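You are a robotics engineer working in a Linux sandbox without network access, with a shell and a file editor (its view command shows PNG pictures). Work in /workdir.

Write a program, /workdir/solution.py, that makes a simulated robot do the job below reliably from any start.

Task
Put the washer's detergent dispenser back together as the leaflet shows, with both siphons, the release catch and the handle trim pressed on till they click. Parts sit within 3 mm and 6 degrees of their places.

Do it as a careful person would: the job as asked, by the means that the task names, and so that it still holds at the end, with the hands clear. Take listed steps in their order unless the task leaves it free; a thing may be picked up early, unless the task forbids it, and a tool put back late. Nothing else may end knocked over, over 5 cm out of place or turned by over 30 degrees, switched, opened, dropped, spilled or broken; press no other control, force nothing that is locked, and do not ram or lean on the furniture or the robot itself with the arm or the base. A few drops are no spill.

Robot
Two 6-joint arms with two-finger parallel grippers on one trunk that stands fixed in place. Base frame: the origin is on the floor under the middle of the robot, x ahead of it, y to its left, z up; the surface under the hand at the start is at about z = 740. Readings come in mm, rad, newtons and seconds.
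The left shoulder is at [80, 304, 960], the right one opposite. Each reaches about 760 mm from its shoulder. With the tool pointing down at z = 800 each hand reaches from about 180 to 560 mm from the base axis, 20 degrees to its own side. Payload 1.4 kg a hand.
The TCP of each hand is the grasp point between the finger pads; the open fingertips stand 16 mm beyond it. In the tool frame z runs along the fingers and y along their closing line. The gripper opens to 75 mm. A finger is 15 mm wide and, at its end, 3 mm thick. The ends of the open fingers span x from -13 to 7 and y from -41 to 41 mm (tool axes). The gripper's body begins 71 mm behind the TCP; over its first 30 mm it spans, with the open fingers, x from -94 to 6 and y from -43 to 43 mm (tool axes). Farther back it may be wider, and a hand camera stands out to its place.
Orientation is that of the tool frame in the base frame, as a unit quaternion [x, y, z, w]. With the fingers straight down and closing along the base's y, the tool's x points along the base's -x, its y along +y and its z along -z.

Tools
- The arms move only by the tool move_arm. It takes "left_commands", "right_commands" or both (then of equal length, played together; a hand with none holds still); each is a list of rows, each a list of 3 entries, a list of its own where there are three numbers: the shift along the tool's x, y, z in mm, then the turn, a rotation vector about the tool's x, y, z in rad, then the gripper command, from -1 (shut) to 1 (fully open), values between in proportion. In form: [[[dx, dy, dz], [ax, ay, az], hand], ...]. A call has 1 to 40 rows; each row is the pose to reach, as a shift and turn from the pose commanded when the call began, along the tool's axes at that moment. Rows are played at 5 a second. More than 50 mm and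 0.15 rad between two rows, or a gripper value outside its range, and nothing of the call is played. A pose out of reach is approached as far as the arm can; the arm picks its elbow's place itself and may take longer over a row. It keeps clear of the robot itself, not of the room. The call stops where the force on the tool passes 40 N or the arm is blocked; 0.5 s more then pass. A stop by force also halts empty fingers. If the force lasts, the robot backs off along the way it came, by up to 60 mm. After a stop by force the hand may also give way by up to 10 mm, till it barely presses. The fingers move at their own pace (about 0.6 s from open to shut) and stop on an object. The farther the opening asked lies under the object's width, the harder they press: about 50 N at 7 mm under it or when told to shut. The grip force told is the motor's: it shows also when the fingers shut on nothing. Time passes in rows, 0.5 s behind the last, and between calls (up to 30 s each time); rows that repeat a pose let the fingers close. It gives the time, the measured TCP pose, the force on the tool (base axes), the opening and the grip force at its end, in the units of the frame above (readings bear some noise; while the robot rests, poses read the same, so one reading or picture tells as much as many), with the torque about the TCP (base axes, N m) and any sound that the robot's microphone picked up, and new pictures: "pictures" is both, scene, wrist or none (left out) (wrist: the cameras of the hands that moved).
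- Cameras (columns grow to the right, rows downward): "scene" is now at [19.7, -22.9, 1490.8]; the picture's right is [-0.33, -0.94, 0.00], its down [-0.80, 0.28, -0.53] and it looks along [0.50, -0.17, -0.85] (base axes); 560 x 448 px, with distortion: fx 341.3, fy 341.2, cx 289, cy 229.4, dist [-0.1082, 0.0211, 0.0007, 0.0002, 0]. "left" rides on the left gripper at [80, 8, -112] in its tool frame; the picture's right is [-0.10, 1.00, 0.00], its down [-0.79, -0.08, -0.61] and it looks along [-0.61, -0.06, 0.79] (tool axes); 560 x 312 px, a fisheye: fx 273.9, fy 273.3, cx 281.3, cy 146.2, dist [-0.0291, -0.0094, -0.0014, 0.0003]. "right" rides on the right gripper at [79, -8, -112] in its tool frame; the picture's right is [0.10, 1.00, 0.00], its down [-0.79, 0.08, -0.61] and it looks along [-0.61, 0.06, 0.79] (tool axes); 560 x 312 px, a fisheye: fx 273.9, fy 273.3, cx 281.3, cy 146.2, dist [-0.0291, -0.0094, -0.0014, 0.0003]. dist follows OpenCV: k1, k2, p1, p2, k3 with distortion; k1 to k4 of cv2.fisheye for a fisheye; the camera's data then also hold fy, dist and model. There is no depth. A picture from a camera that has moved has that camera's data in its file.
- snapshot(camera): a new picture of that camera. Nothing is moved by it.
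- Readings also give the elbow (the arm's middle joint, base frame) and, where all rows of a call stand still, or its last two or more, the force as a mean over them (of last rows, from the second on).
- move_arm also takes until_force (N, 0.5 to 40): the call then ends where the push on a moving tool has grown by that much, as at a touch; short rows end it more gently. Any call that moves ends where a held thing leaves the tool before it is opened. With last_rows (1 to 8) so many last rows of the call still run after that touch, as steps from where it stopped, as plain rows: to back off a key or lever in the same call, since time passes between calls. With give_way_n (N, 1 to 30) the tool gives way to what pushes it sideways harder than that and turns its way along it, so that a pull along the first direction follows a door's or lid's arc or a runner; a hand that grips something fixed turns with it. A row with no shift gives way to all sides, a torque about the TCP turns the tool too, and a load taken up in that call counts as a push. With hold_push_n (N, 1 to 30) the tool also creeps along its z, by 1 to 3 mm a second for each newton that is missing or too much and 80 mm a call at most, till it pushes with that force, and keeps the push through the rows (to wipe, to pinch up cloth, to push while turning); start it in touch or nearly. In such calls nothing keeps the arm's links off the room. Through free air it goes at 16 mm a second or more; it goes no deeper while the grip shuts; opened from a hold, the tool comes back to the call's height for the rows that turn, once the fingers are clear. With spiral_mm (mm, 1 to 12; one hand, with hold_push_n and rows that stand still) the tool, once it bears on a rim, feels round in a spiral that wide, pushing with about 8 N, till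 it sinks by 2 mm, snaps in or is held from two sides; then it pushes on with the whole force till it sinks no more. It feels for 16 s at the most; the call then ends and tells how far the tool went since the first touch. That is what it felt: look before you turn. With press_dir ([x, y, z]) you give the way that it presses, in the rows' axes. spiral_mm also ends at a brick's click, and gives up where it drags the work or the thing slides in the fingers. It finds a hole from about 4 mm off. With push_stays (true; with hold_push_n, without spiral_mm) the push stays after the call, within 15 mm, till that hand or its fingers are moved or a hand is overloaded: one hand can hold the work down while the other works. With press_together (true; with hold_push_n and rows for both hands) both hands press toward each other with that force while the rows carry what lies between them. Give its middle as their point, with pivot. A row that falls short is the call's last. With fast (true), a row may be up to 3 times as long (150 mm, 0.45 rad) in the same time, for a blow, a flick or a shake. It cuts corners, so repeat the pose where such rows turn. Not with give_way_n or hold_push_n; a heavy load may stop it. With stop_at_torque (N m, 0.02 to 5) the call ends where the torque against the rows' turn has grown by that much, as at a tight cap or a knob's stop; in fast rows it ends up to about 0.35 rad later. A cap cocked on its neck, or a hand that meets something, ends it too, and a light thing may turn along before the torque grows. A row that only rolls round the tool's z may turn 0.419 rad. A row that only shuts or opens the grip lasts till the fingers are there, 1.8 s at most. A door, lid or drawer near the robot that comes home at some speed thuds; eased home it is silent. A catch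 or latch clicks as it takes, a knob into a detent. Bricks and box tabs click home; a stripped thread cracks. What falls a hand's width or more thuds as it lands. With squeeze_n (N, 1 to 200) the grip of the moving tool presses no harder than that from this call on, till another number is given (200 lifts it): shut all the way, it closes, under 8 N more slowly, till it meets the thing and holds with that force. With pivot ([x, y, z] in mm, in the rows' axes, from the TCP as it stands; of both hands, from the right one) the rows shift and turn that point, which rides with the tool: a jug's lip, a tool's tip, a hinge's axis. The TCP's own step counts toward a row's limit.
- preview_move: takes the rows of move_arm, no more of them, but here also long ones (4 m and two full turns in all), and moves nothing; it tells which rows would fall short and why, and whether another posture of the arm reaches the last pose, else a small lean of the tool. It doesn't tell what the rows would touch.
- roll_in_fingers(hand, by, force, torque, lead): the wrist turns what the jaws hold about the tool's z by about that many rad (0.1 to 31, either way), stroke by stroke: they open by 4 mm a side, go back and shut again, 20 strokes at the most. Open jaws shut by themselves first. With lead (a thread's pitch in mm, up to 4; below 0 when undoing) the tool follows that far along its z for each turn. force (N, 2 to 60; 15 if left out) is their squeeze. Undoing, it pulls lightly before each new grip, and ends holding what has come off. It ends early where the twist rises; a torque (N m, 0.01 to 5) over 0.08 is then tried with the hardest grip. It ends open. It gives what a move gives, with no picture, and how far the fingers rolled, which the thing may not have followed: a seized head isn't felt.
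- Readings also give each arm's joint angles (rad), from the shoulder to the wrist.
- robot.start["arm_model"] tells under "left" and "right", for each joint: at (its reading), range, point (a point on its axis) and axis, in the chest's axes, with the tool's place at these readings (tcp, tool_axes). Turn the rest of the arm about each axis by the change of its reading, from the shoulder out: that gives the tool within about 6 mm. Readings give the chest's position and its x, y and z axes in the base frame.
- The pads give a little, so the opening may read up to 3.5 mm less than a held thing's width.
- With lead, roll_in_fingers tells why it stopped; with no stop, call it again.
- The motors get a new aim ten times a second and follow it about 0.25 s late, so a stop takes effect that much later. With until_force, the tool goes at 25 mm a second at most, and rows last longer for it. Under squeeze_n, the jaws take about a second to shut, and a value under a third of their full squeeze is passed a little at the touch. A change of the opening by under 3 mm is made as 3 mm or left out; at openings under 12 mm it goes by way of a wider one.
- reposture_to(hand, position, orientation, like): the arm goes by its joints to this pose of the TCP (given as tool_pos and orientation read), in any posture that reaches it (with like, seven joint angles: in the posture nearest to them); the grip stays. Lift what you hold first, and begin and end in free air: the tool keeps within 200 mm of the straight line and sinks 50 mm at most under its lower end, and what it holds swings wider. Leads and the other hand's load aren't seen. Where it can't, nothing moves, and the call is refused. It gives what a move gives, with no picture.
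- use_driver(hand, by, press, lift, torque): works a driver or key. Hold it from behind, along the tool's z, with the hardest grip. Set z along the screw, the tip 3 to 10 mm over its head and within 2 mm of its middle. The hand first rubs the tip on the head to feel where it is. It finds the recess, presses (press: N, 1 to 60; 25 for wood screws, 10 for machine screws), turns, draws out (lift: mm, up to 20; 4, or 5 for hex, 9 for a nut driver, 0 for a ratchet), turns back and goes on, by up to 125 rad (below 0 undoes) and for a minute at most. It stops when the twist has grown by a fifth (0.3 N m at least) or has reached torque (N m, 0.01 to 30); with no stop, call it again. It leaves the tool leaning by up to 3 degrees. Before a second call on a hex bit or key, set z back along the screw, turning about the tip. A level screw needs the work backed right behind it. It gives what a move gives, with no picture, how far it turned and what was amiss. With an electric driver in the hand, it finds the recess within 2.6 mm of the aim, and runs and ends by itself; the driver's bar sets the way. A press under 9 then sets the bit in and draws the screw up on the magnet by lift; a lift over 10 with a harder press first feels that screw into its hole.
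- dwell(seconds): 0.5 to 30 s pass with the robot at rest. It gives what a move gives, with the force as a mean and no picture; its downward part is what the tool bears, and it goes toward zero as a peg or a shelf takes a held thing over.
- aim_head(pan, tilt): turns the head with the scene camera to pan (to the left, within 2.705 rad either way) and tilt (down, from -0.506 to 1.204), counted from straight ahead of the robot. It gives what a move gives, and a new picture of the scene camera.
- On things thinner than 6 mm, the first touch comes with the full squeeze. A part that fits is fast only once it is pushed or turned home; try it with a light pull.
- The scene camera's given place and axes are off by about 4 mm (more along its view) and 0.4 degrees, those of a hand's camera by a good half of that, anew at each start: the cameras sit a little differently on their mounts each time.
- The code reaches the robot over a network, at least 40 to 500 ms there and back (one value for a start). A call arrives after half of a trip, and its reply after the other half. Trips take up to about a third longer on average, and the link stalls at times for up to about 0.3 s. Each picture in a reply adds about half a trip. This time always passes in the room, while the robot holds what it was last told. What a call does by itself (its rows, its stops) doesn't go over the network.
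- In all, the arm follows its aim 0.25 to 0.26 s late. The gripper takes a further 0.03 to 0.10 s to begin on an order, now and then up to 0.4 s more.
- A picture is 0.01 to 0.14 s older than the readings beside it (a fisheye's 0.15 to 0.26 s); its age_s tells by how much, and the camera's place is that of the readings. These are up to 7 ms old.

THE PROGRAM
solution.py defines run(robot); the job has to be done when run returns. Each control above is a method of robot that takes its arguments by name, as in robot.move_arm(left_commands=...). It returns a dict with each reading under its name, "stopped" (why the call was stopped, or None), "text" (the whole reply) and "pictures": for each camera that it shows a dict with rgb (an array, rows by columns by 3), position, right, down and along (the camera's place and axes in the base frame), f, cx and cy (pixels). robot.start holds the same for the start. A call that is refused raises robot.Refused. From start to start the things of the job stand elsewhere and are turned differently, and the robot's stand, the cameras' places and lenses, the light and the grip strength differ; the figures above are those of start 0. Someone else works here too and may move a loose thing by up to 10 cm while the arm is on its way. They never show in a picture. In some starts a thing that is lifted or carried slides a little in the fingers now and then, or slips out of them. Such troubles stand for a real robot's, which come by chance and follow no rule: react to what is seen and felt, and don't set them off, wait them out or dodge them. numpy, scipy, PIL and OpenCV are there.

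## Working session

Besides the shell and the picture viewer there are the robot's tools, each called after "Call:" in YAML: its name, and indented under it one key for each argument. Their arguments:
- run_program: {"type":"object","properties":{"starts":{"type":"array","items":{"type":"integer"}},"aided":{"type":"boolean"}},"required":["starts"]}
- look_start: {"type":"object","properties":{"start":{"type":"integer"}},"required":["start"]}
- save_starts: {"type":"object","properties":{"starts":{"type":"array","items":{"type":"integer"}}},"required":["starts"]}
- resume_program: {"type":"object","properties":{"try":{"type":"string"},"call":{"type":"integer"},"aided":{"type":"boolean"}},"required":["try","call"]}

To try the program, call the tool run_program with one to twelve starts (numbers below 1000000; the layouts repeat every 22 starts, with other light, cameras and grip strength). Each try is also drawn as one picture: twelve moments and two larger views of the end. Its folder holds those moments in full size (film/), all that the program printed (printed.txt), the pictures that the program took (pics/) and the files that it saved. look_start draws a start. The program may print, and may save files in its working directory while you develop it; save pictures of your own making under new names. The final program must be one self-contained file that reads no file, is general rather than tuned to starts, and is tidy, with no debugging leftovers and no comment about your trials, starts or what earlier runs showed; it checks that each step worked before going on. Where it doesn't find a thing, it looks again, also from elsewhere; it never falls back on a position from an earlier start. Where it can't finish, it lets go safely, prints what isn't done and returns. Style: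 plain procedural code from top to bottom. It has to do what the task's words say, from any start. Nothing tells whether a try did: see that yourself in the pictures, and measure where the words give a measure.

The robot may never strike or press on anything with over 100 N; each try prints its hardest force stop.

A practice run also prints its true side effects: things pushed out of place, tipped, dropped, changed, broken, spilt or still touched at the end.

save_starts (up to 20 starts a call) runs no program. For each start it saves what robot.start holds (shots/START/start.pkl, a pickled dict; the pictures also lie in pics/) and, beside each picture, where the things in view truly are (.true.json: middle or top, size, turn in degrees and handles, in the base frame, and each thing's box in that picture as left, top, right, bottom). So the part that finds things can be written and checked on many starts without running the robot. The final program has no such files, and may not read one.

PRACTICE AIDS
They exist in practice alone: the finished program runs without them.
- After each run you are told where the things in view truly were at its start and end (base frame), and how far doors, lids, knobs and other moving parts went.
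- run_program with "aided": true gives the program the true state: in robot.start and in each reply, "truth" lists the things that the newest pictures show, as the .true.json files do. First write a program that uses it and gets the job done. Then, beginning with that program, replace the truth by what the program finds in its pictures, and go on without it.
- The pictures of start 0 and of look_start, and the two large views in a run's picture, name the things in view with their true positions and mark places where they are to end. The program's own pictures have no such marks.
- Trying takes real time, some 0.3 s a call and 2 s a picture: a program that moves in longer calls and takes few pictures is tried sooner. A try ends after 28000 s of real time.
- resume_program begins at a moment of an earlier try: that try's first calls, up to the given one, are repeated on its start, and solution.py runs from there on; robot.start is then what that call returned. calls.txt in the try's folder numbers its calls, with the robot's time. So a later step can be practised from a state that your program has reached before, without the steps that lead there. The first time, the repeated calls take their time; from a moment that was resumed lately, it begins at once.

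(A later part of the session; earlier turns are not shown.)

```bash
cd /workdir && ls src dev && wc -l src/*.py && cat dev/build.sh
```

```text
dev:
base.py
build.sh
chk.py
crop.py
drop.py
e1.py
e2.py
e3.py
e4.py
e5.py
ed.py
endpose.py
eng0.py
layouts.py
lint.py
log.py
mont.py
off.py
r1.py
r2.py
r3.py
r4.py
r5.py
r6.py
r7.py
resume.py
sum.py
view.py
vis0.py
x0.py
x1.py
x2.py
x3.py
x4.py
x5.py
x7.py
x8.py
y1.py
y2.py
y3.py

src:
p1_geometry.py
p2_shapes.py
p3_vision.py
p4_moves.py
p5_looking.py
p6_room.py
p7_planning.py
p8_skills.py
p9_run.py
   121 src/p1_geometry.py
   147 src/p2_shapes.py
   251 src/p3_vision.py
   130 src/p4_moves.py
   188 src/p5_looking.py
   253 src/p6_room.py
   438 src/p7_planning.py
   646 src/p8_skills.py
   141 src/p9_run.py
  2315 total
#!/bin/bash
# dev build (with logging); "final" strips the DEV lines
cd /workdir
if [ "$1" = final ]; then cat src/p*.py | grep -v '# DEV$' > solution.py; else cat src/p*.py dev/log.py "$@" > solution.py; fi
python -c "import ast;ast.parse(open('solution.py').read())"; python -m pyflakes solution.py 2>/dev/null | head; wc -l solution.py
```

```bash
cd /workdir && cat src/p7*.py
```

```text
# ---------------------------------------------------------------- planning

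def finger_outline():
    """Points on one finger, with y counted outward from its pad."""
    points = []
    for z in (16, 12, 8, 4, 0, -4, -9, -14, -20, -26, -32, -38, -44, -50):
        back, thick = np.interp(-z, -FINGER[:, 0], FINGER[:, 1]), 2 + 0.39 * (16 - z)
        points += [(back, 0, z), (7.2, 0, z)] + [(x, thick, z) for x in np.linspace(back, 7.2, int((7.2 - back) / 9) + 2)]
    return np.array(points)


FINGER_POINTS = finger_outline()
PAD_POINTS = np.array([(x, 0, z) for x in (-4, -1, 2, 5) for z in (16, 14, 12, 9, 6)])
BODY_POINTS = np.concatenate([skin((-98, 8, -52, 52, -100, -56), 22), skin((66, 96, -22, 22, -130, -98), 22),
                              skin((8, 66, -20, 20, -125, -104), 30), skin((-85, 0, -40, 40, -260, -130), 45)])
DISPENSER_GROUND = skin((-96, 96, -112, 96, 0, 0), 12)
STEP_COST, HARD_TO_TAKE = 1.2, 5.5
RAKE_GAP = 22  # mm by which the panel is stood behind a part that it is to sweep
LEAST_STEEP = -0.3  # how far down the fingers have to point at least
grasps = {}
strokes = []  # for each attempt to drag a thing: where it lay and in which direction it was drawn
attempts = {}  # for the steps 'take' and 'seat' on a thing: the hand and its axes in each attempt since the last that worked


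def finger_points(openings):
    points = FINGER_POINTS + np.asarray(openings, float)[..., None, None] * Y / 2
    return np.concatenate([points, points * (1, -1, 1)], -2)


def grasps_of(name):
    """All ways to hold a thing: the tool's pose in the thing's frame, the point held, the width there and a cost."""
    if name not in grasps:
        found = []
        for point, axis, width, cost in HOLDS[name]:
            for closing in (np.array(axis), -np.array(axis)):
                back = Y if closing[2] else Z
                for angle in np.arange(-180, 180, 10) if name in HOLLOW or closing[2] else np.arange(-130, 131, 10):
                    R = np.array([np.cross(back, closing), closing, -back]).T @ turn(Y * angle * DEG)
                    for depth in (2, 4.5, 7, 10):
                        T = pose(point + R[:, 2] * (depth - 16), R)
                        points = np.concatenate([finger_points(width + 4), finger_points(width + 16), BODY_POINTS])
                        if not within(SHAPE[name]['bulk'] + (-1.2, 1.2) * 3, apply(T, points)).any():
                            found.append((T, point, width, cost + 0.03 * (10 - depth)))
        grasps[name] = dict(zip(('tool', 'point', 'width', 'cost'), map(np.array, zip(*found))))
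    return grasps[name]


def obstacles(things):
    """Height maps in which the things are widened by a little and by a good margin."""
    top = heights(things)
    return cv2.dilate(top, disc(2)), cv2.dilate(top, disc(12))


def all_but(*names):
    return {name: T for name, T in places.items() if name not in names}


def headroom(points, top):
    return (points[..., 2] - top[cells(points)]).min(-1)


def postures(hand, target, leans, sides, rolls):
    """The tool's axes for an arm that points at a target, leaned outward and aside and rolled by so many degrees."""
    swing = turn(Z * np.arctan2(*(target - arm_base(hand))[1::-1]))
    return np.array([swing @ turn(-Y * lean * DEG) @ turn(X * side * DEG) @ DOWN @ turn(Z * roll * DEG)
                     for lean in leans for side in sides for roll in rolls])


def arm_cost(hand, T, lift):
    """How awkward it is for the arm to reach these tool poses and to rise from them."""
    joints, margin = room_to_move(hand, T)
    margin = np.minimum(margin, room_to_move(hand, shifted(T, Z * lift))[1])
    lean, across = np.arccos(np.clip(-T[..., 2, 2], -1, 1)), np.clip(np.abs(joints[..., 0]) - 0.85, 0, 2) / 0.4
    return np.where(margin > 0.06, (lean / (55 * DEG)) ** 2 + across ** 2 + 1.2 * np.clip(1 - margin / 0.3, 0, 1) ** 2, np.inf)


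def crowding(T, widths, maps, gaps):
    """How tight it is round the hand at these poses, and by how much the fingers can best open there."""
    costs, best = np.full(len(T), np.inf), np.zeros(len(T))
    for first in range(0, len(T), 500):
        some = np.arange(first, min(first + 500, len(T)))
        body = headroom(apply(T[some], BODY_POINTS), maps[1])
        some, body = some[body > 6], body[body > 6]
        for gap in gaps:
            points = apply(T[some], finger_points(np.minimum(widths[some] + gap, 75)))
            free = headroom(points, maps[0]) > 1.0
            some, body, points = some[free], body[free], points[free]
            costs[some] = 0.4 * (headroom(points, maps[1]) < 0) + 0.5 * np.clip(1 - body / 25, 0, 1) + 0.05 * (gaps[-1] - gap)
            best[some] = gap
    return costs, best


def off_the_table(T, widths, most):
    """These poses of the tool, raised by so much at most to keep its fingertips off the table."""
    return shifted(T, Z * np.clip(TABLE_Z + 1.2 - apply(T, finger_points(widths + 8))[..., 2].min(1), 0, most)[:, None])


def slim_bite(name, by, tools):
    """A cost for grasps, with the tool at these poses in the thing's frame, in which a pad gets little more than an edge."""
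    grasp, boxes = grasps_of(name), SHAPE[name]['bulk']
    point, across = grasp['point'][by, None], np.abs(grasp['tool'][by, None, :3, 1]) < 0.9
    held = ((point > boxes[:, 0::2] - 1) & (point < boxes[:, 1::2] + 1)).all(-1)
    wanted = np.minimum(np.where(across, (boxes[:, 1::2] - boxes[:, 0::2]) / 2, np.inf).min(-1), 8)
    bites = []
    for sign in (-1, 1):
        pad = apply(tools, PAD_POINTS + sign * Y * grasp['width'][by, None, None] / 2)[:, :, None]
        inside = np.where(across[:, None], np.minimum(pad - boxes[:, 0::2], boxes[:, 1::2] - pad), np.inf).min(-1).max(1)
        bites.append(np.where(held, inside / wanted, -1).max(1))
    return 8 * np.clip(1 - np.minimum(*bites), 0, 2) ** 2


def from_above(name, thing, propped):
    """The grasps in which the fingers point down. They close level too, unless there may be room under the thing."""
    T = thing @ grasps_of(name)['tool']
    return np.nonzero((T[:, 2, 2] < LEAST_STEEP) & ((np.abs(T[:, 2, 1]) < 0.06) | propped | (name == 'front panel')))[0]


def failures(step, name, T):
    """For each hand and pose of the tool: how often a step on a thing has failed with the tool turned about so."""
    return sum(np.equal(list(hands), hand)[:, None] & (np.sum(axes * T[..., :3, :3], (-2, -1)) > 1 + 2 * np.cos(30 * DEG))
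               for hand, axes in attempts.get((step, name), ()))


def holding_costs(name, poses, maps, lift=45, propped=False):
    """For each hand, pose of the thing and grasp: the cost of holding it so. Also the gap for the fingers."""
    grasp = grasps_of(name)
    costs, gap = np.full((2, len(poses), len(grasp['cost'])), np.inf, np.float32), np.zeros((len(poses), len(grasp['cost'])), np.float32)
    for at, thing in enumerate(poses):
        T, by = thing @ grasp['tool'], from_above(name, thing, propped)
        arm = np.array([arm_cost(hand, T[by], lift) for hand in hands])
        by, arm = by[np.isfinite(arm).any(0)], arm[:, np.isfinite(arm).any(0)]
        T = off_the_table(T[by], grasp['width'][by], 7) if name in PLATES else T[by]
        tight, gap[at, by] = crowding(T, grasp['width'][by], maps, (8, 16, 24))
        costs[:, at, by] = arm + tight + grasp['cost'][by] / 2
    return costs, gap


def picking_costs(name, maps):
    """For each hand and grasp: the cost of taking the thing from its place, the tool's pose on it and the opening.

    Out at the arm's reach the fingers may meet a loose thing askew; it then turns into line as they shut.
    A plate that lies flat is taken by the very tips.
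    """
    grasp, place = grasps_of(name), places[name]
    lift, propped = 55 if name in PLATES else 40, is_propped(name, place)
    costs, gap = holding_costs(name, place[None], maps, lift, propped)
    T = place @ grasp['tool']
    tools = inv(place) @ off_the_table(T, grasp['width'], 7 * (name in PLATES))
    costs, tools, opening = costs[:, 0], np.array([tools] * 2), np.array([grasp['width'] + gap[0]] * 2)
    usable = from_above(name, place, propped)
    yaws, tilts = (np.union1d(angles, np.negative(angles)) for angles in SKEWS.get(name, ((0,), (0,))))
    point, along = apply(place, grasp['point'][usable]), unit(np.cross(T[usable, :3, 1], Z))
    for awkward, yaw, tilt in sorted((0.8 + (yaw / 25) ** 2 + (tilt / 15) ** 2, yaw, tilt) for yaw in yaws for tilt in tilts):
        if awkward > costs.min() + 2.4:
            break
        R = turn(Z * yaw * DEG) @ turn(along * tilt * DEG)
        askew = pose(point - (R @ point[..., None])[..., 0], R) @ T[usable]
        wide = grasp['width'][usable] + 0.5 * (abs(yaw) + abs(tilt))
        askew = off_the_table(askew, wide, 7 if name in PLATES else 2.5 + abs(tilt) / 6)
        tight, gap = crowding(askew, wide, maps, (8, 16))
        slim = slim_bite(name, usable, inv(place) @ askew)
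        for k, hand in enumerate(hands):
            cost = arm_cost(hand, askew, lift) + tight + grasp['cost'][usable] / 2 + awkward + slim
            better = cost < costs[k, usable]
            chosen = usable[better]
            costs[k, chosen], tools[k, chosen], opening[k, chosen] = cost[better], inv(place) @ askew[better], (wide + gap)[better]
    return costs + failures('take', name, place @ tools), tools, np.minimum(opening, 75)


def seats_of(name):
    """The poses in the dispenser's frame in which the part is home."""
    count = 12 if name in SIPHONS else 1 if name == 'front panel' else 2
    return pose(PARTS[name][0], turn(np.arange(count)[:, None] * Z * 2 * np.pi / count))


def seat_crowding(name):
    """For each seat and grasp: how tight it is round the hand in the dispenser, and the gap that the fingers can open by."""
    body, order, grasp = pose((500, 0, TABLE_Z)), list(PARTS), grasps_of(name)
    things = {other: body @ seats_of(other)[0] for other in order[:order.index(name)]}
    top = heights(dict(things, dispenser=body), np.full(MAP_SHAPE, TABLE_Z, np.float32))
    T = shifted((body @ seats_of(name)[:, None] @ grasp['tool']).reshape(-1, 4, 4), -Z * 4)
    costs, gap = np.full(len(T), np.inf), np.zeros(len(T))
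    upright = T[:, 2, 2] < (-0.9 if name in CLICKING else -0.5)
    widths = np.tile(grasp['width'], len(seats_of(name)))[upright]
    costs[upright], gap[upright] = crowding(T[upright], widths, (cv2.dilate(top, disc(1)), cv2.dilate(top, disc(10))), (1, 5, 9))
    costs[gap < 5] = np.inf
    return costs.reshape(-1, len(grasp['cost'])), gap.reshape(-1, len(grasp['cost']))


def seating_costs(name, bodies, maps):
    """For each hand, pose of the dispenser, seat and grasp: the cost of fitting the part so."""
    grasp, (tight, _) = grasps_of(name), seat_crowding(name)
    seat, by = np.nonzero(np.isfinite(tight))
    tools, back = np.unique((seats_of(name)[seat] @ grasp['tool'][by]).round(4) + 0.0, axis=0, return_inverse=True)
    costs = np.zeros((2, len(bodies), len(tools)), np.float32)
    for at, body in enumerate(bodies):
        T = body @ tools
        lean = np.arccos(np.clip(-T[:, 2, 2], -1, 1))
        blocked = headroom(apply(T, BODY_POINTS[::3]), maps[1]) < 6
        for k, hand in enumerate(hands):
            cost = arm_cost(hand, T, PARTS[name][1] + 35) + (lean / (30 * DEG)) ** 2
            if name in CLICKING:
                # To press, the arm needs short levers, and room toward the trunk for the pose that it is then sent to.
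                out = np.linalg.norm((T[:, :3, 3] - arm_base(hand))[:, :2], axis=-1)
                cost += (out / 480) ** 2 + np.clip((345 - T[:, 0, 3]) / 22, 0, 5) ** 2
            costs[k, at] = np.where(blocked, np.inf, cost)
    return costs[:, :, back.ravel()] + (tight[seat, by] + grasp['cost'][by]).astype(np.float32), seat, by


def footprint(name):
    low, high = SHAPE[name]['corners'].min(0), SHAPE[name]['corners'].max(0)
    return skin(np.c_[low, high], max(12, SHAPE[name]['size'].max() / 12))


def distance_to(mask):
    return cv2.distanceTransform((~mask).astype(np.uint8), cv2.DIST_L2, 3) * CELL


def room_to_take_plates():
    """The cells that a hand covers low down when it takes the plates, which may stand far out, in the easiest way."""
    mask = np.zeros(MAP_SHAPE, bool)
    for name in PLATES:
        if name in places and name not in seated:
            costs, tools, _ = picking_costs(name, obstacles(all_but('dispenser', *PARTS)))
            points = apply(places[name] @ tools[np.unravel_index(costs.argmin(), costs.shape)], BODY_POINTS)
            if np.isfinite(costs.min()) and points[:, 2].min() < TABLE_Z + 95:
                mask |= ground_under(points[points[:, 2] < TABLE_Z + 95])
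    return mask


def free_poses(name, keep_clear):
    """Ways to put the part down on bare table, with a cost for being near other things, walls or the table's edge."""
    space = distance_to((heights(all_but(name)) > TABLE_Z) | ~room['bare'] | keep_clear)
    spots = [(x, y) for x in range(250, 620, 45) for y in range(-495, 500, 45) if space[cells(np.array((x, y)))] > 25]
    ups = [up for up in RESTS[name] if up[2] > places[name][2, 2] - 0.3]
    poses = np.array([resting(name, up, yaw, spot) for spot in spots for up in ups for yaw in np.arange(12) * np.pi / 6]).reshape(-1, 4, 4)
    ground, walls = cells(apply(poses, footprint(name))), distance_to(room['floor'] > 1000)[cells(poses[:, :3, 3])]
    gap, edge = space[ground].min(1), distance_to(~room['table'])[ground].min(1)
    nearness = np.clip(1 - gap / 60, 0, 1) + np.clip(2.5 - walls / 60, 0, 2) + 2.5 * np.clip(1 - edge / 110, 0, 1)
    costs = np.where(gap > 18, nearness + 1.5 * (name in PLATES), np.inf)
    chosen = np.random.default_rng(0).permutation(np.nonzero(np.isfinite(costs))[0])[:600]
    return poses[chosen], costs[chosen]


def cheapest_chain(pick, put, remaining, extra):
    """The first move of the cheapest chain of moves; gives its whole cost, the hand, the grasp and the pose's number.

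    A chain ends at a pose for what remains to be done from there, and each pose on the way costs its extra.
    """
    for _ in range(3):
        onward = (put + (remaining + extra)[:, None]).min(1)
        remaining = np.minimum(remaining, (put + onward[:, None]).min((0, 2)) + STEP_COST)
    total = pick[:, None] + put + (remaining + extra)[:, None]
    hand, at, by = np.unravel_index(total.argmin(), total.shape)
    return total.min(), hand, by, at


def move_of(name, picking, hand, by, goal, gap, home):
    grasp = grasps_of(name)
    return {'name': name, 'hand': list(hands)[hand], 'pick': picking[1][hand, by], 'opening': picking[2][hand, by],
            'held': grasp['tool'][by], 'point': grasp['point'][by], 'width': grasp['width'][by], 'goal': goal, 'gap': gap, 'home': home}


def plan_stopover(name, picking, ending, by, keep_clear=False, most=np.inf):
    """The cheapest chain of moves over the table toward a last one that costs so much with these grasps: its cost and first move."""
    poses, extra = free_poses(name, room_to_take_plates() | keep_clear)
    if not len(poses):
        return np.inf, None
    put, gap = holding_costs(name, poses, obstacles(all_but(name)))
    remaining = (put[:, :, by] + ending).min((0, 2)) + STEP_COST
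    cost, hand, grasp, at = cheapest_chain(picking[0], put, np.minimum(remaining, most), extra)
    return cost, move_of(name, picking, hand, grasp, poses[at], gap[at, grasp], False)


def plan_part(name, body, keep_clear=None):
    """The next move that brings a part toward its seat in the dispenser at this pose, or only aside from some cells."""
    picking, aside = picking_costs(name, obstacles(all_but(name))), keep_clear is not None
    seating, seat, by = seating_costs(name, body[None], obstacles(all_but('dispenser', name, *(PARTS if aside else seated))))
    seating[:, 0] += 0.7 * failures('seat', name, body @ seats_of(name)[seat] @ grasps_of(name)['tool'][by])
    direct = picking[0][:, by] + seating[:, 0]
    best, move = np.inf, None
    if not aside and np.isfinite(direct).any():
        best, (hand, k) = direct.min(), np.unravel_index(direct.argmin(), direct.shape)
        move = move_of(name, picking, hand, by[k], seats_of(name)[seat[k]], seat_crowding(name)[1][seat[k], by[k]], True)
    if best > picking[0].min() + seating.min() + STEP_COST + 0.6 or aside:
        cost, stopover = plan_stopover(name, picking, seating, by, *((keep_clear, 50) if aside else ()))
        if cost < best:
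            best, move = cost, stopover
    LOG('plan', name, '%.1f' % best, describe(move))  # DEV
    return move


def fingertip_poses(name):
    """Ways to rest the shut fingertips on top of a thing, best first: rows of cost, hand and the tool's pose."""
    sides = places[name][:3, :3] * SHAPE[name]['size']
    spots = middle_of(name) + np.outer((0, -0.2, 0.2), sides[:, np.linalg.norm(sides[:2], axis=0).argmax()])
    spots[:, 2] = cv2.dilate(heights({name: places[name]}), disc(2))[cells(spots)]
    around, whole, found = obstacles(all_but(name))[0], obstacles(places)[1], []
    for hand in hands:
        R = postures(hand, spots[0], range(0, 71, 5), (-10, 0, 10), range(-115, 116, 23))
        tips = R @ (1.5, 0, 16) * (1, 1, 0) + Z * (finger_points(0) @ R[:, 2].T).min(0)[:, None]
        for spot, off_middle in zip(spots, (0, 0.7, 0.7)):
            T = pose(spot - tips, R)
            body = headroom(apply(T, BODY_POINTS), whole)
            cost = arm_cost(hand, T, 35) + off_middle + np.clip(1 - body / 15, 0, 1)
            usable = np.isfinite(cost) & (body > 3) & (headroom(apply(T, finger_points(0)), around) > 1)
            found += [(cost[k], hand, T[k]) for k in np.nonzero(usable)[0]]
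    return sorted(found, key=lambda row: row[0])[:60]


def hardship(name):
    """How hard it is to take a thing from where it lies."""
    return picking_costs(name, obstacles(all_but(name)))[0].min() + 2 * len(attempts.get(('take', name), ()))


def reach_to(name):
    return min(np.linalg.norm((middle_of(name) - arm_base(hand))[:2]) for hand in hands)


def is_far_out(name):
    """Whether a part is hard to take for lying at the end of the arms' reach, while the panel is still loose to fetch it with."""
    return 'front panel' not in (name, *seated) and reach_to(name) > 600 and hardship(name) > HARD_TO_TAKE


def sweeps_of(name):
    """Ways to sweep a part nearer with the standing panel: rows of the panel's pose behind it, the way, and the hardship left."""
    start, top, found = places[name], obstacles(all_but(name, 'front panel'))[1], []
    body, middle, far = apply(start, footprint(name)), middle_of(name), reach_to(name)
    for angle, length in [(angle, length) for angle in np.arange(24) * np.pi / 12 for length in (60, 100)]:
        ahead, aside = turn(Z * angle).T[:2]
        way, behind = ahead * (length + RAKE_GAP), middle - ahead * (np.ptp(body @ ahead) / 2 + 8 + RAKE_GAP)
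        steps = np.linspace(0, 1, 8)[:, None, None] * way
        poses = [resting('front panel', Z, angle + half * np.pi, behind + side * aside) for half in (-0.5, 0.5) for side in (-50, 50)]
        poses = [T for T in poses if top[cells(np.r_[apply(T, footprint('front panel')), body] + steps)].max() <= TABLE_Z]
        places[name] = shifted(start, ahead * length)
        if poses and reach_to(name) < far - 20:
            left = min(hardship(name), 20) + reach_to(name) / 100
            found += [(T, way, left) for T in poses]
        places[name] = start
    return found


def plan_raking(name):
    """The next move of the front panel toward sweeping a part nearer with it."""
    rake, sweeps = 'front panel', sweeps_of(name)
    if not sweeps:
        return None
    (poses, ways, left), maps = map(np.array, zip(*sweeps)), obstacles(all_but(name, rake))
    picking, (behind, gap) = picking_costs(rake, obstacles(all_but(rake))), holding_costs(rake, poses, maps)
    sweeping = np.maximum(behind, holding_costs(rake, shifted(poses, ways), maps)[0]) + left[:, None]
    direct = picking[0][:, None] + sweeping
    cost, move = plan_stopover(rake, picking, sweeping.min(1, keepdims=True), slice(None))
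    if direct.min() < cost:
        cost, (hand, at, by) = direct.min(), np.unravel_index(direct.argmin(), direct.shape)
        move = dict(move_of(rake, picking, hand, by, poses[at], gap[at, by], False), sweep=(name, ways[at]))
    LOG('plan rake', name, '%.1f' % cost, describe(move), move and (move['point'], move.get('sweep')))  # DEV
    return move if np.isfinite(cost) else None


def plan_dragging(name):
    """How to draw a low thing that is hard to take to where that is easier: the hand, its pose on the thing and the way.

    Across its narrow side is best, since a thing that the fingertips slide on may still tip over that way.
    """
    start, maps = places[name], obstacles(all_but(name))
    body, points = apply(start, footprint(name)), np.concatenate([finger_points(0), BODY_POINTS])
    if hardship(name) < HARD_TO_TAKE or body[:, 2].max() > TABLE_Z + 40 or is_over_dispenser(name):
        return None
    best, plan, touches = np.inf, None, fingertip_poses(name)
    in_vain = [direction for spot, direction in strokes if np.linalg.norm(spot - middle_of(name)) < 10]
    for way in [turn(Z * angle) @ X * length for angle in np.arange(12) * np.pi / 6 for length in (45, 90)]:
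        steps = np.linspace(0.3, 1, 6)[:, None, None] * way
        if (maps[0][cells(body + steps)] > body[:, 2].min() + 3).any() or not room['table'][cells(body + 1.3 * way)].all():
            continue
        free = [row for row in touches if np.isfinite(arm_cost(row[1], shifted(row[2], way), 35))
                and headroom(apply(row[2], points) + steps, maps[0]).min() > 1]
        if free:
            cost, hand, touch = free[0]
            places[name] = shifted(start, way)
            cost += min(picking_costs(name, maps)[0].min(), 20) + 2 * np.mean(~room['bare'][cells(body + way)])
            cost += np.linalg.norm(middle_of(name) - arm_base(hand)) / 200 + np.ptp(body @ unit(way)) / 15
            cost += sum(direction @ unit(way) > 0.9 for direction in in_vain)
            places[name] = start
            if cost < best:
                best, plan = cost, (hand, inv(start) @ touch, way)
    LOG('plan drag', name, '%.1f' % best, len(touches), plan and (plan[0], lean_of(start @ plan[1]), room_to_move(plan[0], start @ plan[1]), plan[2]))  # DEV
    return plan


def plan_laying_by(hand, tilt=0):
    """A free place where the hand can put down what it holds, at a tilt about its x, and the gap that the fingers can open by."""
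    state = hands[hand]
    poses, costs = free_poses(state['load'], room_to_take_plates())
    poses = shifted(poses @ pose(axes=turn(X * tilt)), Z * abs(np.sin(tilt)) * SHAPE[state['load']]['size'][1] / 2)
    T = shifted(poses, Z * (2 + 6 * abs(tilt))) @ inv(state['held'])
    tight, gap = crowding(T, np.full(len(T), state['width']), obstacles(all_but(state['load'])), (8, 16, 24))
    costs = costs + tight + arm_cost(hand, T, 45)
    return (poses[costs.argmin()], gap[costs.argmin()]) if np.isfinite(costs).any() else (state['origin'], 8)


def in_the_way(mask):
    """The loose parts that lie on or by some cells."""
    space = distance_to(mask)
    loose = [name for name in PARTS if name in places and name not in seated]
    return [name for name in loose if space[cells(apply(places[name], footprint(name)))].min() < 18]


def plan_dispenser(worth):
    """The next move toward the pose where the dispenser is best worked on, if that is worth so much."""
    todo, needed = [name for name in PARTS if name not in seated], room_to_take_plates()
    fixed = obstacles(all_but('dispenser', *PARTS))
    space = distance_to((fixed[0] > TABLE_Z) | ~room['table'] | needed)
    bodies = np.array([resting('dispenser', Z, yaw, (x, y)) for x in range(280, 530, 30) for y in range(-320, 321, 40)
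                       for yaw in np.arange(18) * np.pi / 9])
    bodies = np.concatenate([places['dispenser'][None], bodies[space[cells(apply(bodies, DISPENSER_GROUND))].min(1) > 12]])
    ground = cells(apply(bodies, DISPENSER_GROUND))
    work, extra = 40.0 * needed[ground].any(1), np.full(len(bodies), STEP_COST)
    for name in todo:
        seating, _, by = seating_costs(name, bodies, fixed)
        pick = picking_costs(name, obstacles(all_but(name)))[0] if name in places else np.zeros((2, len(grasps_of(name)['cost'])))
        easiest = np.minimum(pick.min(1), 8)
        regrasped = np.minimum(easiest + STEP_COST + 1, easiest[::-1] + STEP_COST + 2.5) + 3 * (name in PLATES)
        work += np.minimum((np.minimum(pick[:, by], regrasped[:, None])[:, None] + seating).min((0, 2)), 40)
        if name in places:
            gap = distance_to(ground_under(apply(places[name], footprint(name))))[ground].min(1)
            work += 0.5 * np.clip(1 - gap / 50, 0, 1)
            extra += (gap < 18) * (8 if name in PLATES else 4 if name == 'front panel' else 1.5)
    picking = picking_costs('dispenser', obstacles(all_but('dispenser')))
    put, gap = holding_costs('dispenser', bodies, fixed)
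    cost, hand, by, at = cheapest_chain(picking[0], put, work, extra)
    LOG('work pose: stay %.1f move %.1f there %.1f' % (work[0], cost, work[at]))  # DEV
    if cost + worth >= work[0]:
        return None
    move = move_of('dispenser', picking, hand, by, bodies[at], gap[at, by], False)
    LOG(describe(move))  # DEV
    return move
```

```bash
cd /workdir && cat src/p8*.py | head -420
```

```text
# ---------------------------------------------------------------- getting about

def bulk_of(hand):
    """Points all round the hand and what it holds, in the tool's frame."""
    state = hands[hand]
    load = [apply(state['held'], footprint(state['load']))] if state['load'] else []
    return np.concatenate([*finger_points(np.linspace(state['opening'], state['width'], 3)), BODY_POINTS] + load)


def raised(hand, T, lift):
    """A pose about that much higher, drawn in and leaned as far as the arm needs."""
    if lift <= 0:
        return T
    q = joints_for(hand, shifted(T, Z * lift))[0]
    q += max(0, 0.6 - q[2]) * np.array([0, -0.5, 1, -0.5, 0, 0])
    return tool_for(hand, np.clip(q, JOINT_LOW + 0.08, JOINT_HIGH - 0.08))


def route(hand, start, end, lowest):
    """The lowest way between two poses that clears everything, and by how much it does."""
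    points, load = bulk_of(hand), hands[hand]['load']
    top, best = obstacles(all_but(load, *(seated if load == 'dispenser' else ())))[1], (-np.inf, [])
    for level in np.arange(lowest, 220, 32):
        first, last = (raised(hand, T, TABLE_Z + level - apply(true_pose_at(hand, T), points)[:, 2].min()) for T in (start, end))
        across = arc(hand, first, last)
        clear = headroom(apply(np.array([true_pose_at(hand, T) for T in across]), points), top).min()
        if clear > best[0]:
            rising, sinking = arc(hand, start, first) if first is not start else [], arc(hand, last, end) if last is not end else []
            best = clear, rising + across + sinking
        if clear > 25:
            break
    return best


def park_pose(hand):
    return pose((190, 440 * SIDE[hand], 1000), DOWN)


def has_lost(hand):
    """Whether the thing that the hand took up has left its fingers."""
    state = hands[hand]
    return bool(state['load']) and state['width'] < max(1.0, state['gripped'] - 4)


def go_to(robot, hand, end, pictures='none'):
    """Takes the hand through the free air to a pose as its motors read it, higher up if it is held up on the way."""
    state = hands[hand]
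    for lowest in (35, 130):
        start = state['aim']
        clear, path = route(hand, start, end, lowest)
        for swing in (0, -0.5, 0.5) if clear < 15 else ():
            via = turned(pose(arm_base(hand) + (270, 0, 0), DOWN), Z * swing, arm_base(hand))
            there, back = route(hand, start, via, lowest), route(hand, via, end, lowest)
            if min(there[0], back[0]) > clear + 5:
                clear, path = min(there[0], back[0]), there[1] + back[1]
        LOG('tight route', clear) if clear < 15 else None  # DEV
        reply = play(robot, hand, path + [end] * 2, pictures)
        if not state['short'] or has_lost(hand) or np.linalg.norm((state['read'] - end)[:3, 3]) < 25:
            break
    return reply


def park(robot, hand):
    if np.linalg.norm((hands[hand]['aim'] - park_pose(hand))[:3, 3]) > 15:
        go_to(robot, hand, park_pose(hand))


def travel(robot, hand, target):
    """Takes the tool to a true pose in free air, with the other arm out of the way; gives the view from there."""
    park(robot, OTHER[hand])
    return hand_view(robot, hand, go_to(robot, hand, shifted(reading_for(hand, target), Z * 4), 'wrist'))


def close_in(robot, hand, opening):
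    """Has the fingers narrow on their next way, after lifting them off whatever stands between them."""
    state = hands[hand]
    between = apply(tool(hand), np.concatenate(finger_points(np.arange(0, 76, 15))))
    lift = min(20 - headroom(between, obstacles(places)[0]), 70)
    if lift > 0:
        LOG('  close in', lift)  # DEV
        play(robot, hand, arc(hand, state['aim'], raised(hand, state['aim'], lift)))
    state['opening'] = opening


def step_to(robot, hand, target, pace=10.0):
    return hand_view(robot, hand, slide(robot, hand, target, pace, 'wrist'))


def upward(T):
    """The steepest way up that keeps a thing between the open fingers of a tool at this pose."""
    return unit(Z - T[:3, 1] * T[2, 1])


def come_again(robot, hand, end, up=Z):
    """Backs off and comes down to a commanded pose always the same way, so that the joints' friction cancels out."""
    aim = hands[hand]['aim']
    aside = unit(np.cross(Z, end[:3, 3] - arm_base(hand)))
    clear = shifted(aim, up * max(0, end[2, 3] + 3 - aim[2, 3]))
    top, halfway = shifted(end, up * 13 - 3 * aside * np.sign(aside @ places['dispenser'][:3, 1])), shifted(end, up * 6)
    rising = line(hand, aim, clear, 12) + line(hand, clear, top, 12) + [top]
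    sinking = line(hand, top, halfway, 5) + line(hand, halfway, end, 5) + [end]
    return hand_view(robot, hand, play(robot, hand, rising + sinking, 'wrist'))


# ---------------------------------------------------------------- looking closely

looked_along = {}  # the lines of sight that were tried on a thing since it was last moved


def viewpoints(hand, target, distance, unseen=()):
    """Tool poses from which the hand's camera has a point in sight, with their lines of sight and a cost."""
    camera = hands[hand]['camera']
    ray = camera[:3, :3] @ (0, -np.sin(12 * DEG), np.cos(12 * DEG))
    R = postures(hand, target, (-15, 0, 15, 30, 45), (-20, 0, 20), (-90, -45, 0, 45, 90))
    far = np.repeat(distance + np.array([0, 40, 90, 150, 230]), len(R))
    R = np.tile(R, (5, 1, 1))
    sight = R @ ray
    T = pose(target - sight * far[:, None] - R @ camera[:3, 3], R)
    clear = headroom(apply(T, np.concatenate([finger_points(75), BODY_POINTS])), obstacles(places)[1]) > 28
    hidden = headroom(target - sight[:, None] * np.arange(10, 160, 4)[:, None], obstacles(all_but(*unseen))[0]) < 5
    cost = arm_cost(hand, T, 0) + far / 150 + 2 * hidden + 1.5 * (1 + sight[:, 2])
    usable = clear & np.isfinite(cost)
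    return T[usable], sight[usable], cost[usable]


def look_from(robot, hand, T):
    hands[hand]['opening'] = 75.0
    view = travel(robot, hand, T)
    see_landmarks(view)
    return view


def calibrate(robot, hand):
    """Looks at the dispenser and the slotted rest from several postures to learn the errors of the arm's joints."""
    visited = []
    while hands[hand]['looks'] < 5 and len(visited) < 7:
        rest_is_near = 'rest' in places and np.linalg.norm(middle_of('rest') - arm_base(hand)) < 720
        name = 'rest' if len(visited) in (2, 3) and rest_is_near else 'dispenser'
        poses, _, cost = viewpoints(hand, middle_of(name), 220, [name, *PARTS])
        if not len(poses):
            visited.append(np.full(6, 9.0))
            continue
        joints = joints_for(hand, poses)[0]
        novelty = np.min([np.linalg.norm((joints - q) * (2, 2, 1, 1, 1.5, 0.7), axis=1) for q in visited], 0) if visited else 0
        k = np.argmin(cost - 1.5 * np.minimum(novelty, 1.3))
        visited.append(joints[k])
        look_from(robot, hand, poses[k])
        LOG('calib', hand, name, hands[hand]['looks'], places[name][:3, 3], hands[hand]['drift'][:6] / DEG, hands[hand]['drift'][6:])  # DEV
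        SHOW(VIEW, 'calib')  # DEV


def mouth_shows(view, name):
    """Whether the end of a part that faces the camera is the one with the hole; gives that and whether it was taken to be."""
    T, height = inv(view['pose']) @ places[name], SHAPE[name]['size'][2]
    end = height * (inv(T)[2, 3] > height / 2)
    spots = [(r * np.cos(a), r * np.sin(a), end) for a in np.arange(16) * np.pi / 8 for r in (1, 2.5, 3.5, 4.5, 5.2)]
    dark, middling, bright = np.percentile(sample(view['colour'].sum(2), project(view, apply(T, spots))), (8, 50, 92))
    LOG('mouth', name, end, '%.2f' % ((bright - dark) / middling))  # DEV
    return bright - dark > 0.6 * middling, end == 0


def recognise(view, name):
    """Finds a loose thing near its known place, however it lies; gives how well it fits and its pose."""
    if is_over_dispenser(name) or is_propped(name, places[name]):
        fit = see(view, name, 10, (-8, 0, 8), 4)
        if credible(view, name, fit, places[name])[0] > 0.62 and may_lie(name, places[name]):
            return fit, places[name]
    middle, loose = middle_of(name), looseness(name)
    found = [credible(view, name, *locate(view, name, [middle], 25, [places[name][2, :3]]))]
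    for half in (0, 180) if found[0][0] < 0.7 else ():  # clutter round the thing may lead the wide search astray
        guesses = [turned(places[name], Z * (half + angle) * DEG, middle) for angle in (-5, 0, 5)]
        T, fit, _ = best_fit(view, name, guesses, pose(middle), 12, (6, 6, 2 * loose), (0.8 * loose, 0.8 * loose, 5))
        found[0] = max(found[0], credible(view, name, fit * may_lie(name, T), T), key=lambda item: item[0])
    if found[0][0] < 0.85:
        spots = [middle] + [spot for spot in likely_spots(view, name)[:3] if np.linalg.norm(spot - middle) < 160]
        found.append(credible(view, name, *locate(view, name, spots[:1 if found[0][0] > 0.7 else 4], 30, RESTS[name])))
    fit, T = found[-1] if found[-1][0] > found[0][0] + 0.08 else found[0]
    if fit < 0.8 and name in HUES and len(colour_patch(view, name)):
        found.append(locate_propped(view, name))
    elif fit < 0.8 and name == 'front panel':
        askew, better, _ = best_fit(view, name, [T], pose(apply(T, SHAPE[name]['middle'])), 10, 8, 8)
        found.append((better - 0.1, askew))
    return found[-1] if found[-1][0] > fit + 0.08 else (fit, T)


def inspect(robot, name, rounds=3):
    """Has a close look at how a loose thing lies; gives whether it was there."""
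    hand = min(hands, key=lambda hand: np.linalg.norm(middle_of(name) - arm_base(hand)))
    calibrate(robot, hand)
    poses, sight, cost = viewpoints(hand, middle_of(name), 150 if SHAPE[name]['size'].max() < 150 else 215, [name])
    along = np.abs(sight @ places[name][:3, 2 if name in HOLLOW else 1])
    if name in HOLLOW or name in PLATES:
        cost += (10 if name in HOLLOW else 6) * np.clip(0.6 - along, 0, 1)
    elif name == 'front panel' and places[name][2, 2] > 0.9:
        cost += 6 * np.clip(along - 0.2, 0, 1)  # to see on which side its hooks are
    for _ in range(min(2, len(poses))):
        k = np.argmin(cost + 1.5 * sum(sight @ earlier > 0.85 for earlier in looked_along.setdefault(name, [])))
        looked_along[name].append(sight[k])
        view, before = look_from(robot, hand, poses[k]), places[name]
        fit, T = recognise(view, name)
        LOG('inspect', name, hand, '%.2f' % fit, apply(T, SHAPE[name]['middle']), T[2, :3])  # DEV
        if fit < 0.62:
            SHOW(view, 'unseen')  # DEV
            continue
        place(name, T)
        SHOW(view, 'inspect')  # DEV
        if name == 'dispenser':
            see(view, name, 8, (0,), 2)
        if is_on_guide(name):
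            return True
        if name in HOLLOW:
            hollow, expected = mouth_shows(view, name)
            if hollow != expected:
                place(name, T @ pose(Z * SHAPE[name]['size'][2], turn(X * np.pi)))
        if not is_over_dispenser(name) and not is_propped(name, T):
            settle(name)
        moved = np.linalg.norm(middle_of(name) - apply(before, SHAPE[name]['middle']))
        if rounds > 1 and (moved > 35 or abs(T[:3, 2] @ before[:3, 2]) < 0.87):
            looked_along[name].clear()
            return inspect(robot, name, rounds - 1)
        for other in all_but(name, 'leaflet', 'dispenser', 'rest', *seated):
            near = np.linalg.norm(middle_of(other) - middle_of(name)) < 60 + SHAPE[other]['size'].max() / 2
            if near and not is_over_dispenser(other) and not is_propped(other, places[other]):
                see(view, other, 14, (-5, 0, 5), 2, 0.7)
                settle(other)
        return True
    return False


def survey(robot, names):
    """Looks over the table for things, with the head's camera first and then with those of the hands."""
    for hand in hands:
        park(robot, hand)
    for name in names + list(seated) * ('dispenser' in names):
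        places.pop(name, None)
    for pan in (0, 0.45, -0.45):
        if any(name not in places for name in names):
            view = make_view(robot.aim_head(pan=pan, tilt=0.98)['pictures']['scene'])
            see_table(view)
            see_room(view, [name for name in names if name not in places])
            SHOW(view, 'survey')  # DEV
    for x, y in ((330, -200), (560, -200), (450, -480), (330, 200), (560, 200), (450, 450)):
        hand, missing = 'left' if y > 0 else 'right', [name for name in names if name not in places and name != 'leaflet']
        poses, _, cost = viewpoints(hand, np.array((x, y, TABLE_Z)), 300) if missing and not hands[hand]['load'] else ((), (), ())
        if len(poses):
            view = look_from(robot, hand, poses[cost.argmin()])
            see_room(view, missing)
            SHOW(view, 'sweep')  # DEV


def find(robot, name):
    """Finds out how a loose thing lies now; gives whether it was found."""
    found = False
    for attempt in range(4):
        if attempt or name not in places:
            survey(robot, [name])
        if name not in places:
            if not ruled_out:
                break
            ruled_out.clear()
        elif inspect(robot, name):
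            found = True
            break
        elif attempt:
            ruled_out.append(middle_of(name))
    ruled_out.clear()
    return found


# ---------------------------------------------------------------- handling

def pick(robot, move):
    """Takes a thing up as planned, steering by the hand's camera; gives whether it is in the hand."""
    hand, name = move['hand'], move['name']
    state, anchor = hands[hand], places[name]
    attempts.setdefault(('take', name), []).append((hand, (anchor @ move['pick'])[:3, :3]))
    calibrate(robot, hand)
    close_in(robot, hand, move['opening'])
    up, loose = upward(anchor @ move['pick']), looseness(name)
    back = unit(up - (anchor @ move['pick'])[:3, 2])
    view = travel(robot, hand, shifted(anchor @ move['pick'], back * 45))
    see_landmarks(view)
    for k in range(5):
        last = places[name]
        place(name, anchor)
        fit = see(view, name, 12 if k == 0 else 8, (-6, 0, 6) if k == 0 else (0,), loose, 0.4)
        if fit <= 0.4:
            place(name, last)
        target = within_reach(hand, places[name] @ move['pick'])
        LOG('  pick %.2f' % fit, fmt(inv(tool(hand)) @ target), 'anchor', (places[name] - anchor)[:3, 3])  # DEV
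        SHOW(view, 'pick')  # DEV
        if fit < (0.45, 0.2, 0, 0, 0)[k] and (fit < 0.3 - k or not colour_shows(view, name)):
            slide(robot, hand, shifted(tool(hand), up * 30))
            return False
        off = (target - tool(hand))[:3, 3]
        if k == 4 or (k > 1 and np.linalg.norm(off[:2]) < 1.8 and abs(off[2]) < 1.2):
            break
        if k < 2:
            view = step_to(robot, hand, shifted(target, back * 18 * (k == 0)), 10 - 3 * k)
        else:
            view = come_again(robot, hand, lag(hand) @ target, up)
    if np.ptp(apply(places[name], SHAPE[name]['corners'])[:, 2]) < 8:
        touch_down(robot, hand, 3)
    set_jaws(robot, hand, 0)
    looked_along.pop(name, None)
    seen = inv(tool(hand)) @ places[name]
    axes = turn(aligning((seen @ move['held'])[:3, 1], Y)) @ seen[:3, :3]
    grip = pose(apply(seen, move['point']) * (1, 0, 1) - axes @ move['point'], axes)
    state.update(load=name, grip=grip, held=grip, gripped=state['width'], origin=places[name])
    LOG('  shut', state['width'], fmt(grip @ move['held']))  # DEV
    landmarks.pop('rest' if name in PLATES else name, None)
    if abs(state['width'] - move['width']) < 3.5 and not has_lost(hand):
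        view = step_to(robot, hand, shifted(tool(hand), Z * (PARTS[name][1] + 15 if is_over_dispenser(name) else 40)))
        if not has_lost(hand):
            see_load(view, just_taken=True)
            LOG('  lifted %.2f' % view['load fit'], state['width'], fmt(state['held'] @ move['held']))  # DEV
            SHOW(view, 'lifted')  # DEV
            del attempts['take', name]
            return True
        place(name, state['origin'])
    let_go(robot, hand, move['opening'] - state['width'])
    return False


def drag(robot, name):
    """Draws a thing that is hard to take over the table with the shut fingertips; gives whether there was a way to try."""
    plan = plan_dragging(name)
    if plan is None:
        return False
    hand, touch, way = plan
    strokes.append((middle_of(name), unit(way)))
    calibrate(robot, hand)
    close_in(robot, hand, 0.0)
    view = travel(robot, hand, shifted(places[name] @ touch, Z * 35))
    for height in (18, 6):
        fit = see(view, name, 12, (-6, 0, 6), 1, 0.4)
        LOG('  drag %.2f' % fit, fmt(inv(tool(hand)) @ places[name] @ touch))  # DEV
        SHOW(view, 'drag')  # DEV
        if fit < 0.3 and height > 10:
            return True
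        view = step_to(robot, hand, shifted(within_reach(hand, places[name] @ touch), Z * height), 7)
    SHOW(view, 'drag')  # DEV
    touch_down(robot, hand, 5)
    bear(robot, hand, -Z * 3)
    SHOW(hand_view(robot, hand, {}), 'drag')  # DEV
    slide(robot, hand, shifted(tool(hand), way), 7)
    SHOW(hand_view(robot, hand, {}), 'drag')  # DEV
    play(robot, hand, line(hand, hands[hand]['aim'], shifted(hands[hand]['read'], Z * 45), 10))
    place(name, shifted(places[name], 0.6 * way))
    looked_along.pop(name, None)
    attempts.pop(('take', name), None)
    return True


def let_go(robot, hand, gap):
    """Opens the fingers by a gap and draws the hand up; gives the view from there."""
    state = hands[hand]
    set_jaws(robot, hand, min(state['width'] + gap + 1.5, 75))
    state['load'] = None
    return step_to(robot, hand, shifted(tool(hand), upward(tool(hand)) * 45))


def set_down(robot, hand, goal):
    """Brings the held thing down onto the table at a pose; gives the height that the hand reads as it touches."""
    state = hands[hand]
    if not has_lost(hand):
        view = travel(robot, hand, shifted(goal, Z * 30) @ inv(state['held']))
    if has_lost(hand):
        return -np.inf
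    see_load(view)
    LOG('  over spot %.2f' % view['load fit'], state['width'], fmt(state['held'] @ inv(state['grip'])))  # DEV
    SHOW(view, 'over')  # DEV
    slide(robot, hand, shifted(goal, Z * 16) @ inv(state['held']))
    slide(robot, hand, shifted(goal, Z * 4) @ inv(state['held']), 4)
    touch_down(robot, hand, 6)
    LOG('  down', fmt(inv(goal) @ tool(hand) @ state['held']))  # DEV
    place(state['load'], tool(hand) @ state['held'])
    level = state['read'][2, 3]
    lower(robot, hand, -4)
    return level


def put_down(robot, hand, goal, gap):
    """Stands the held thing on the table at a pose. A thin plate stays upright best when it is let go just clear of it."""
    state = hands[hand]
    name, level = state['load'], set_down(robot, hand, goal)
    for _ in range(4 * (name in PLATES)):
        if state['read'][2, 3] < level + 1.5:
            lower(robot, hand, -2)
    LOG('LOST', name, state['width']) if has_lost(hand) else None  # DEV
    let_go(robot, hand, gap)
    SHOW(VIEW, 'put')  # DEV
    settle(name)


def sweep(robot, hand, goal, name, way):
    """Brings the held panel down behind a part, sweeps the part along the table with it and lays it by."""
    set_down(robot, hand, goal)
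    if not has_lost(hand):
        lower(robot, hand, -4)
        SHOW(hand_view(robot, hand, {}), 'rake')  # DEV
        slide(robot, hand, shifted(tool(hand), way), 7)
        SHOW(hand_view(robot, hand, {}), 'rake')  # DEV
        slide(robot, hand, shifted(tool(hand), Z * 10 - 12 * unit(way)))
        place(name, shifted(places[name], way - RAKE_GAP * unit(way)))
        looked_along.pop(name, None)
        attempts.pop(('take', name), None)
    put_down(robot, hand, *plan_laying_by(hand))


def roll_trim(robot, hand):
    """Lays the held trim down so far tilted that it tips onto its next face: the one farther from the seam along its side."""
    view = hand_view(robot, hand, {})
    set_screens(view, 'handle trim')
    T = inv(view['pose']) @ places['handle trim']
    points = apply(T, [(x, y, 15) for x in range(-50, 51, 2) for y in range(-5, 6)])
    pixels = project(view, points)
    in_sight = (in_picture(view, pixels) & ~screened(view, T, points)).reshape(-1, 11).all(1)
    streaks = np.abs(np.diff(sample(view['log'].mean(2), pixels).reshape(-1, 11)))[in_sight].sum(0)
    LOG('ROLL', hands[hand]['width'], streaks)  # DEV
```

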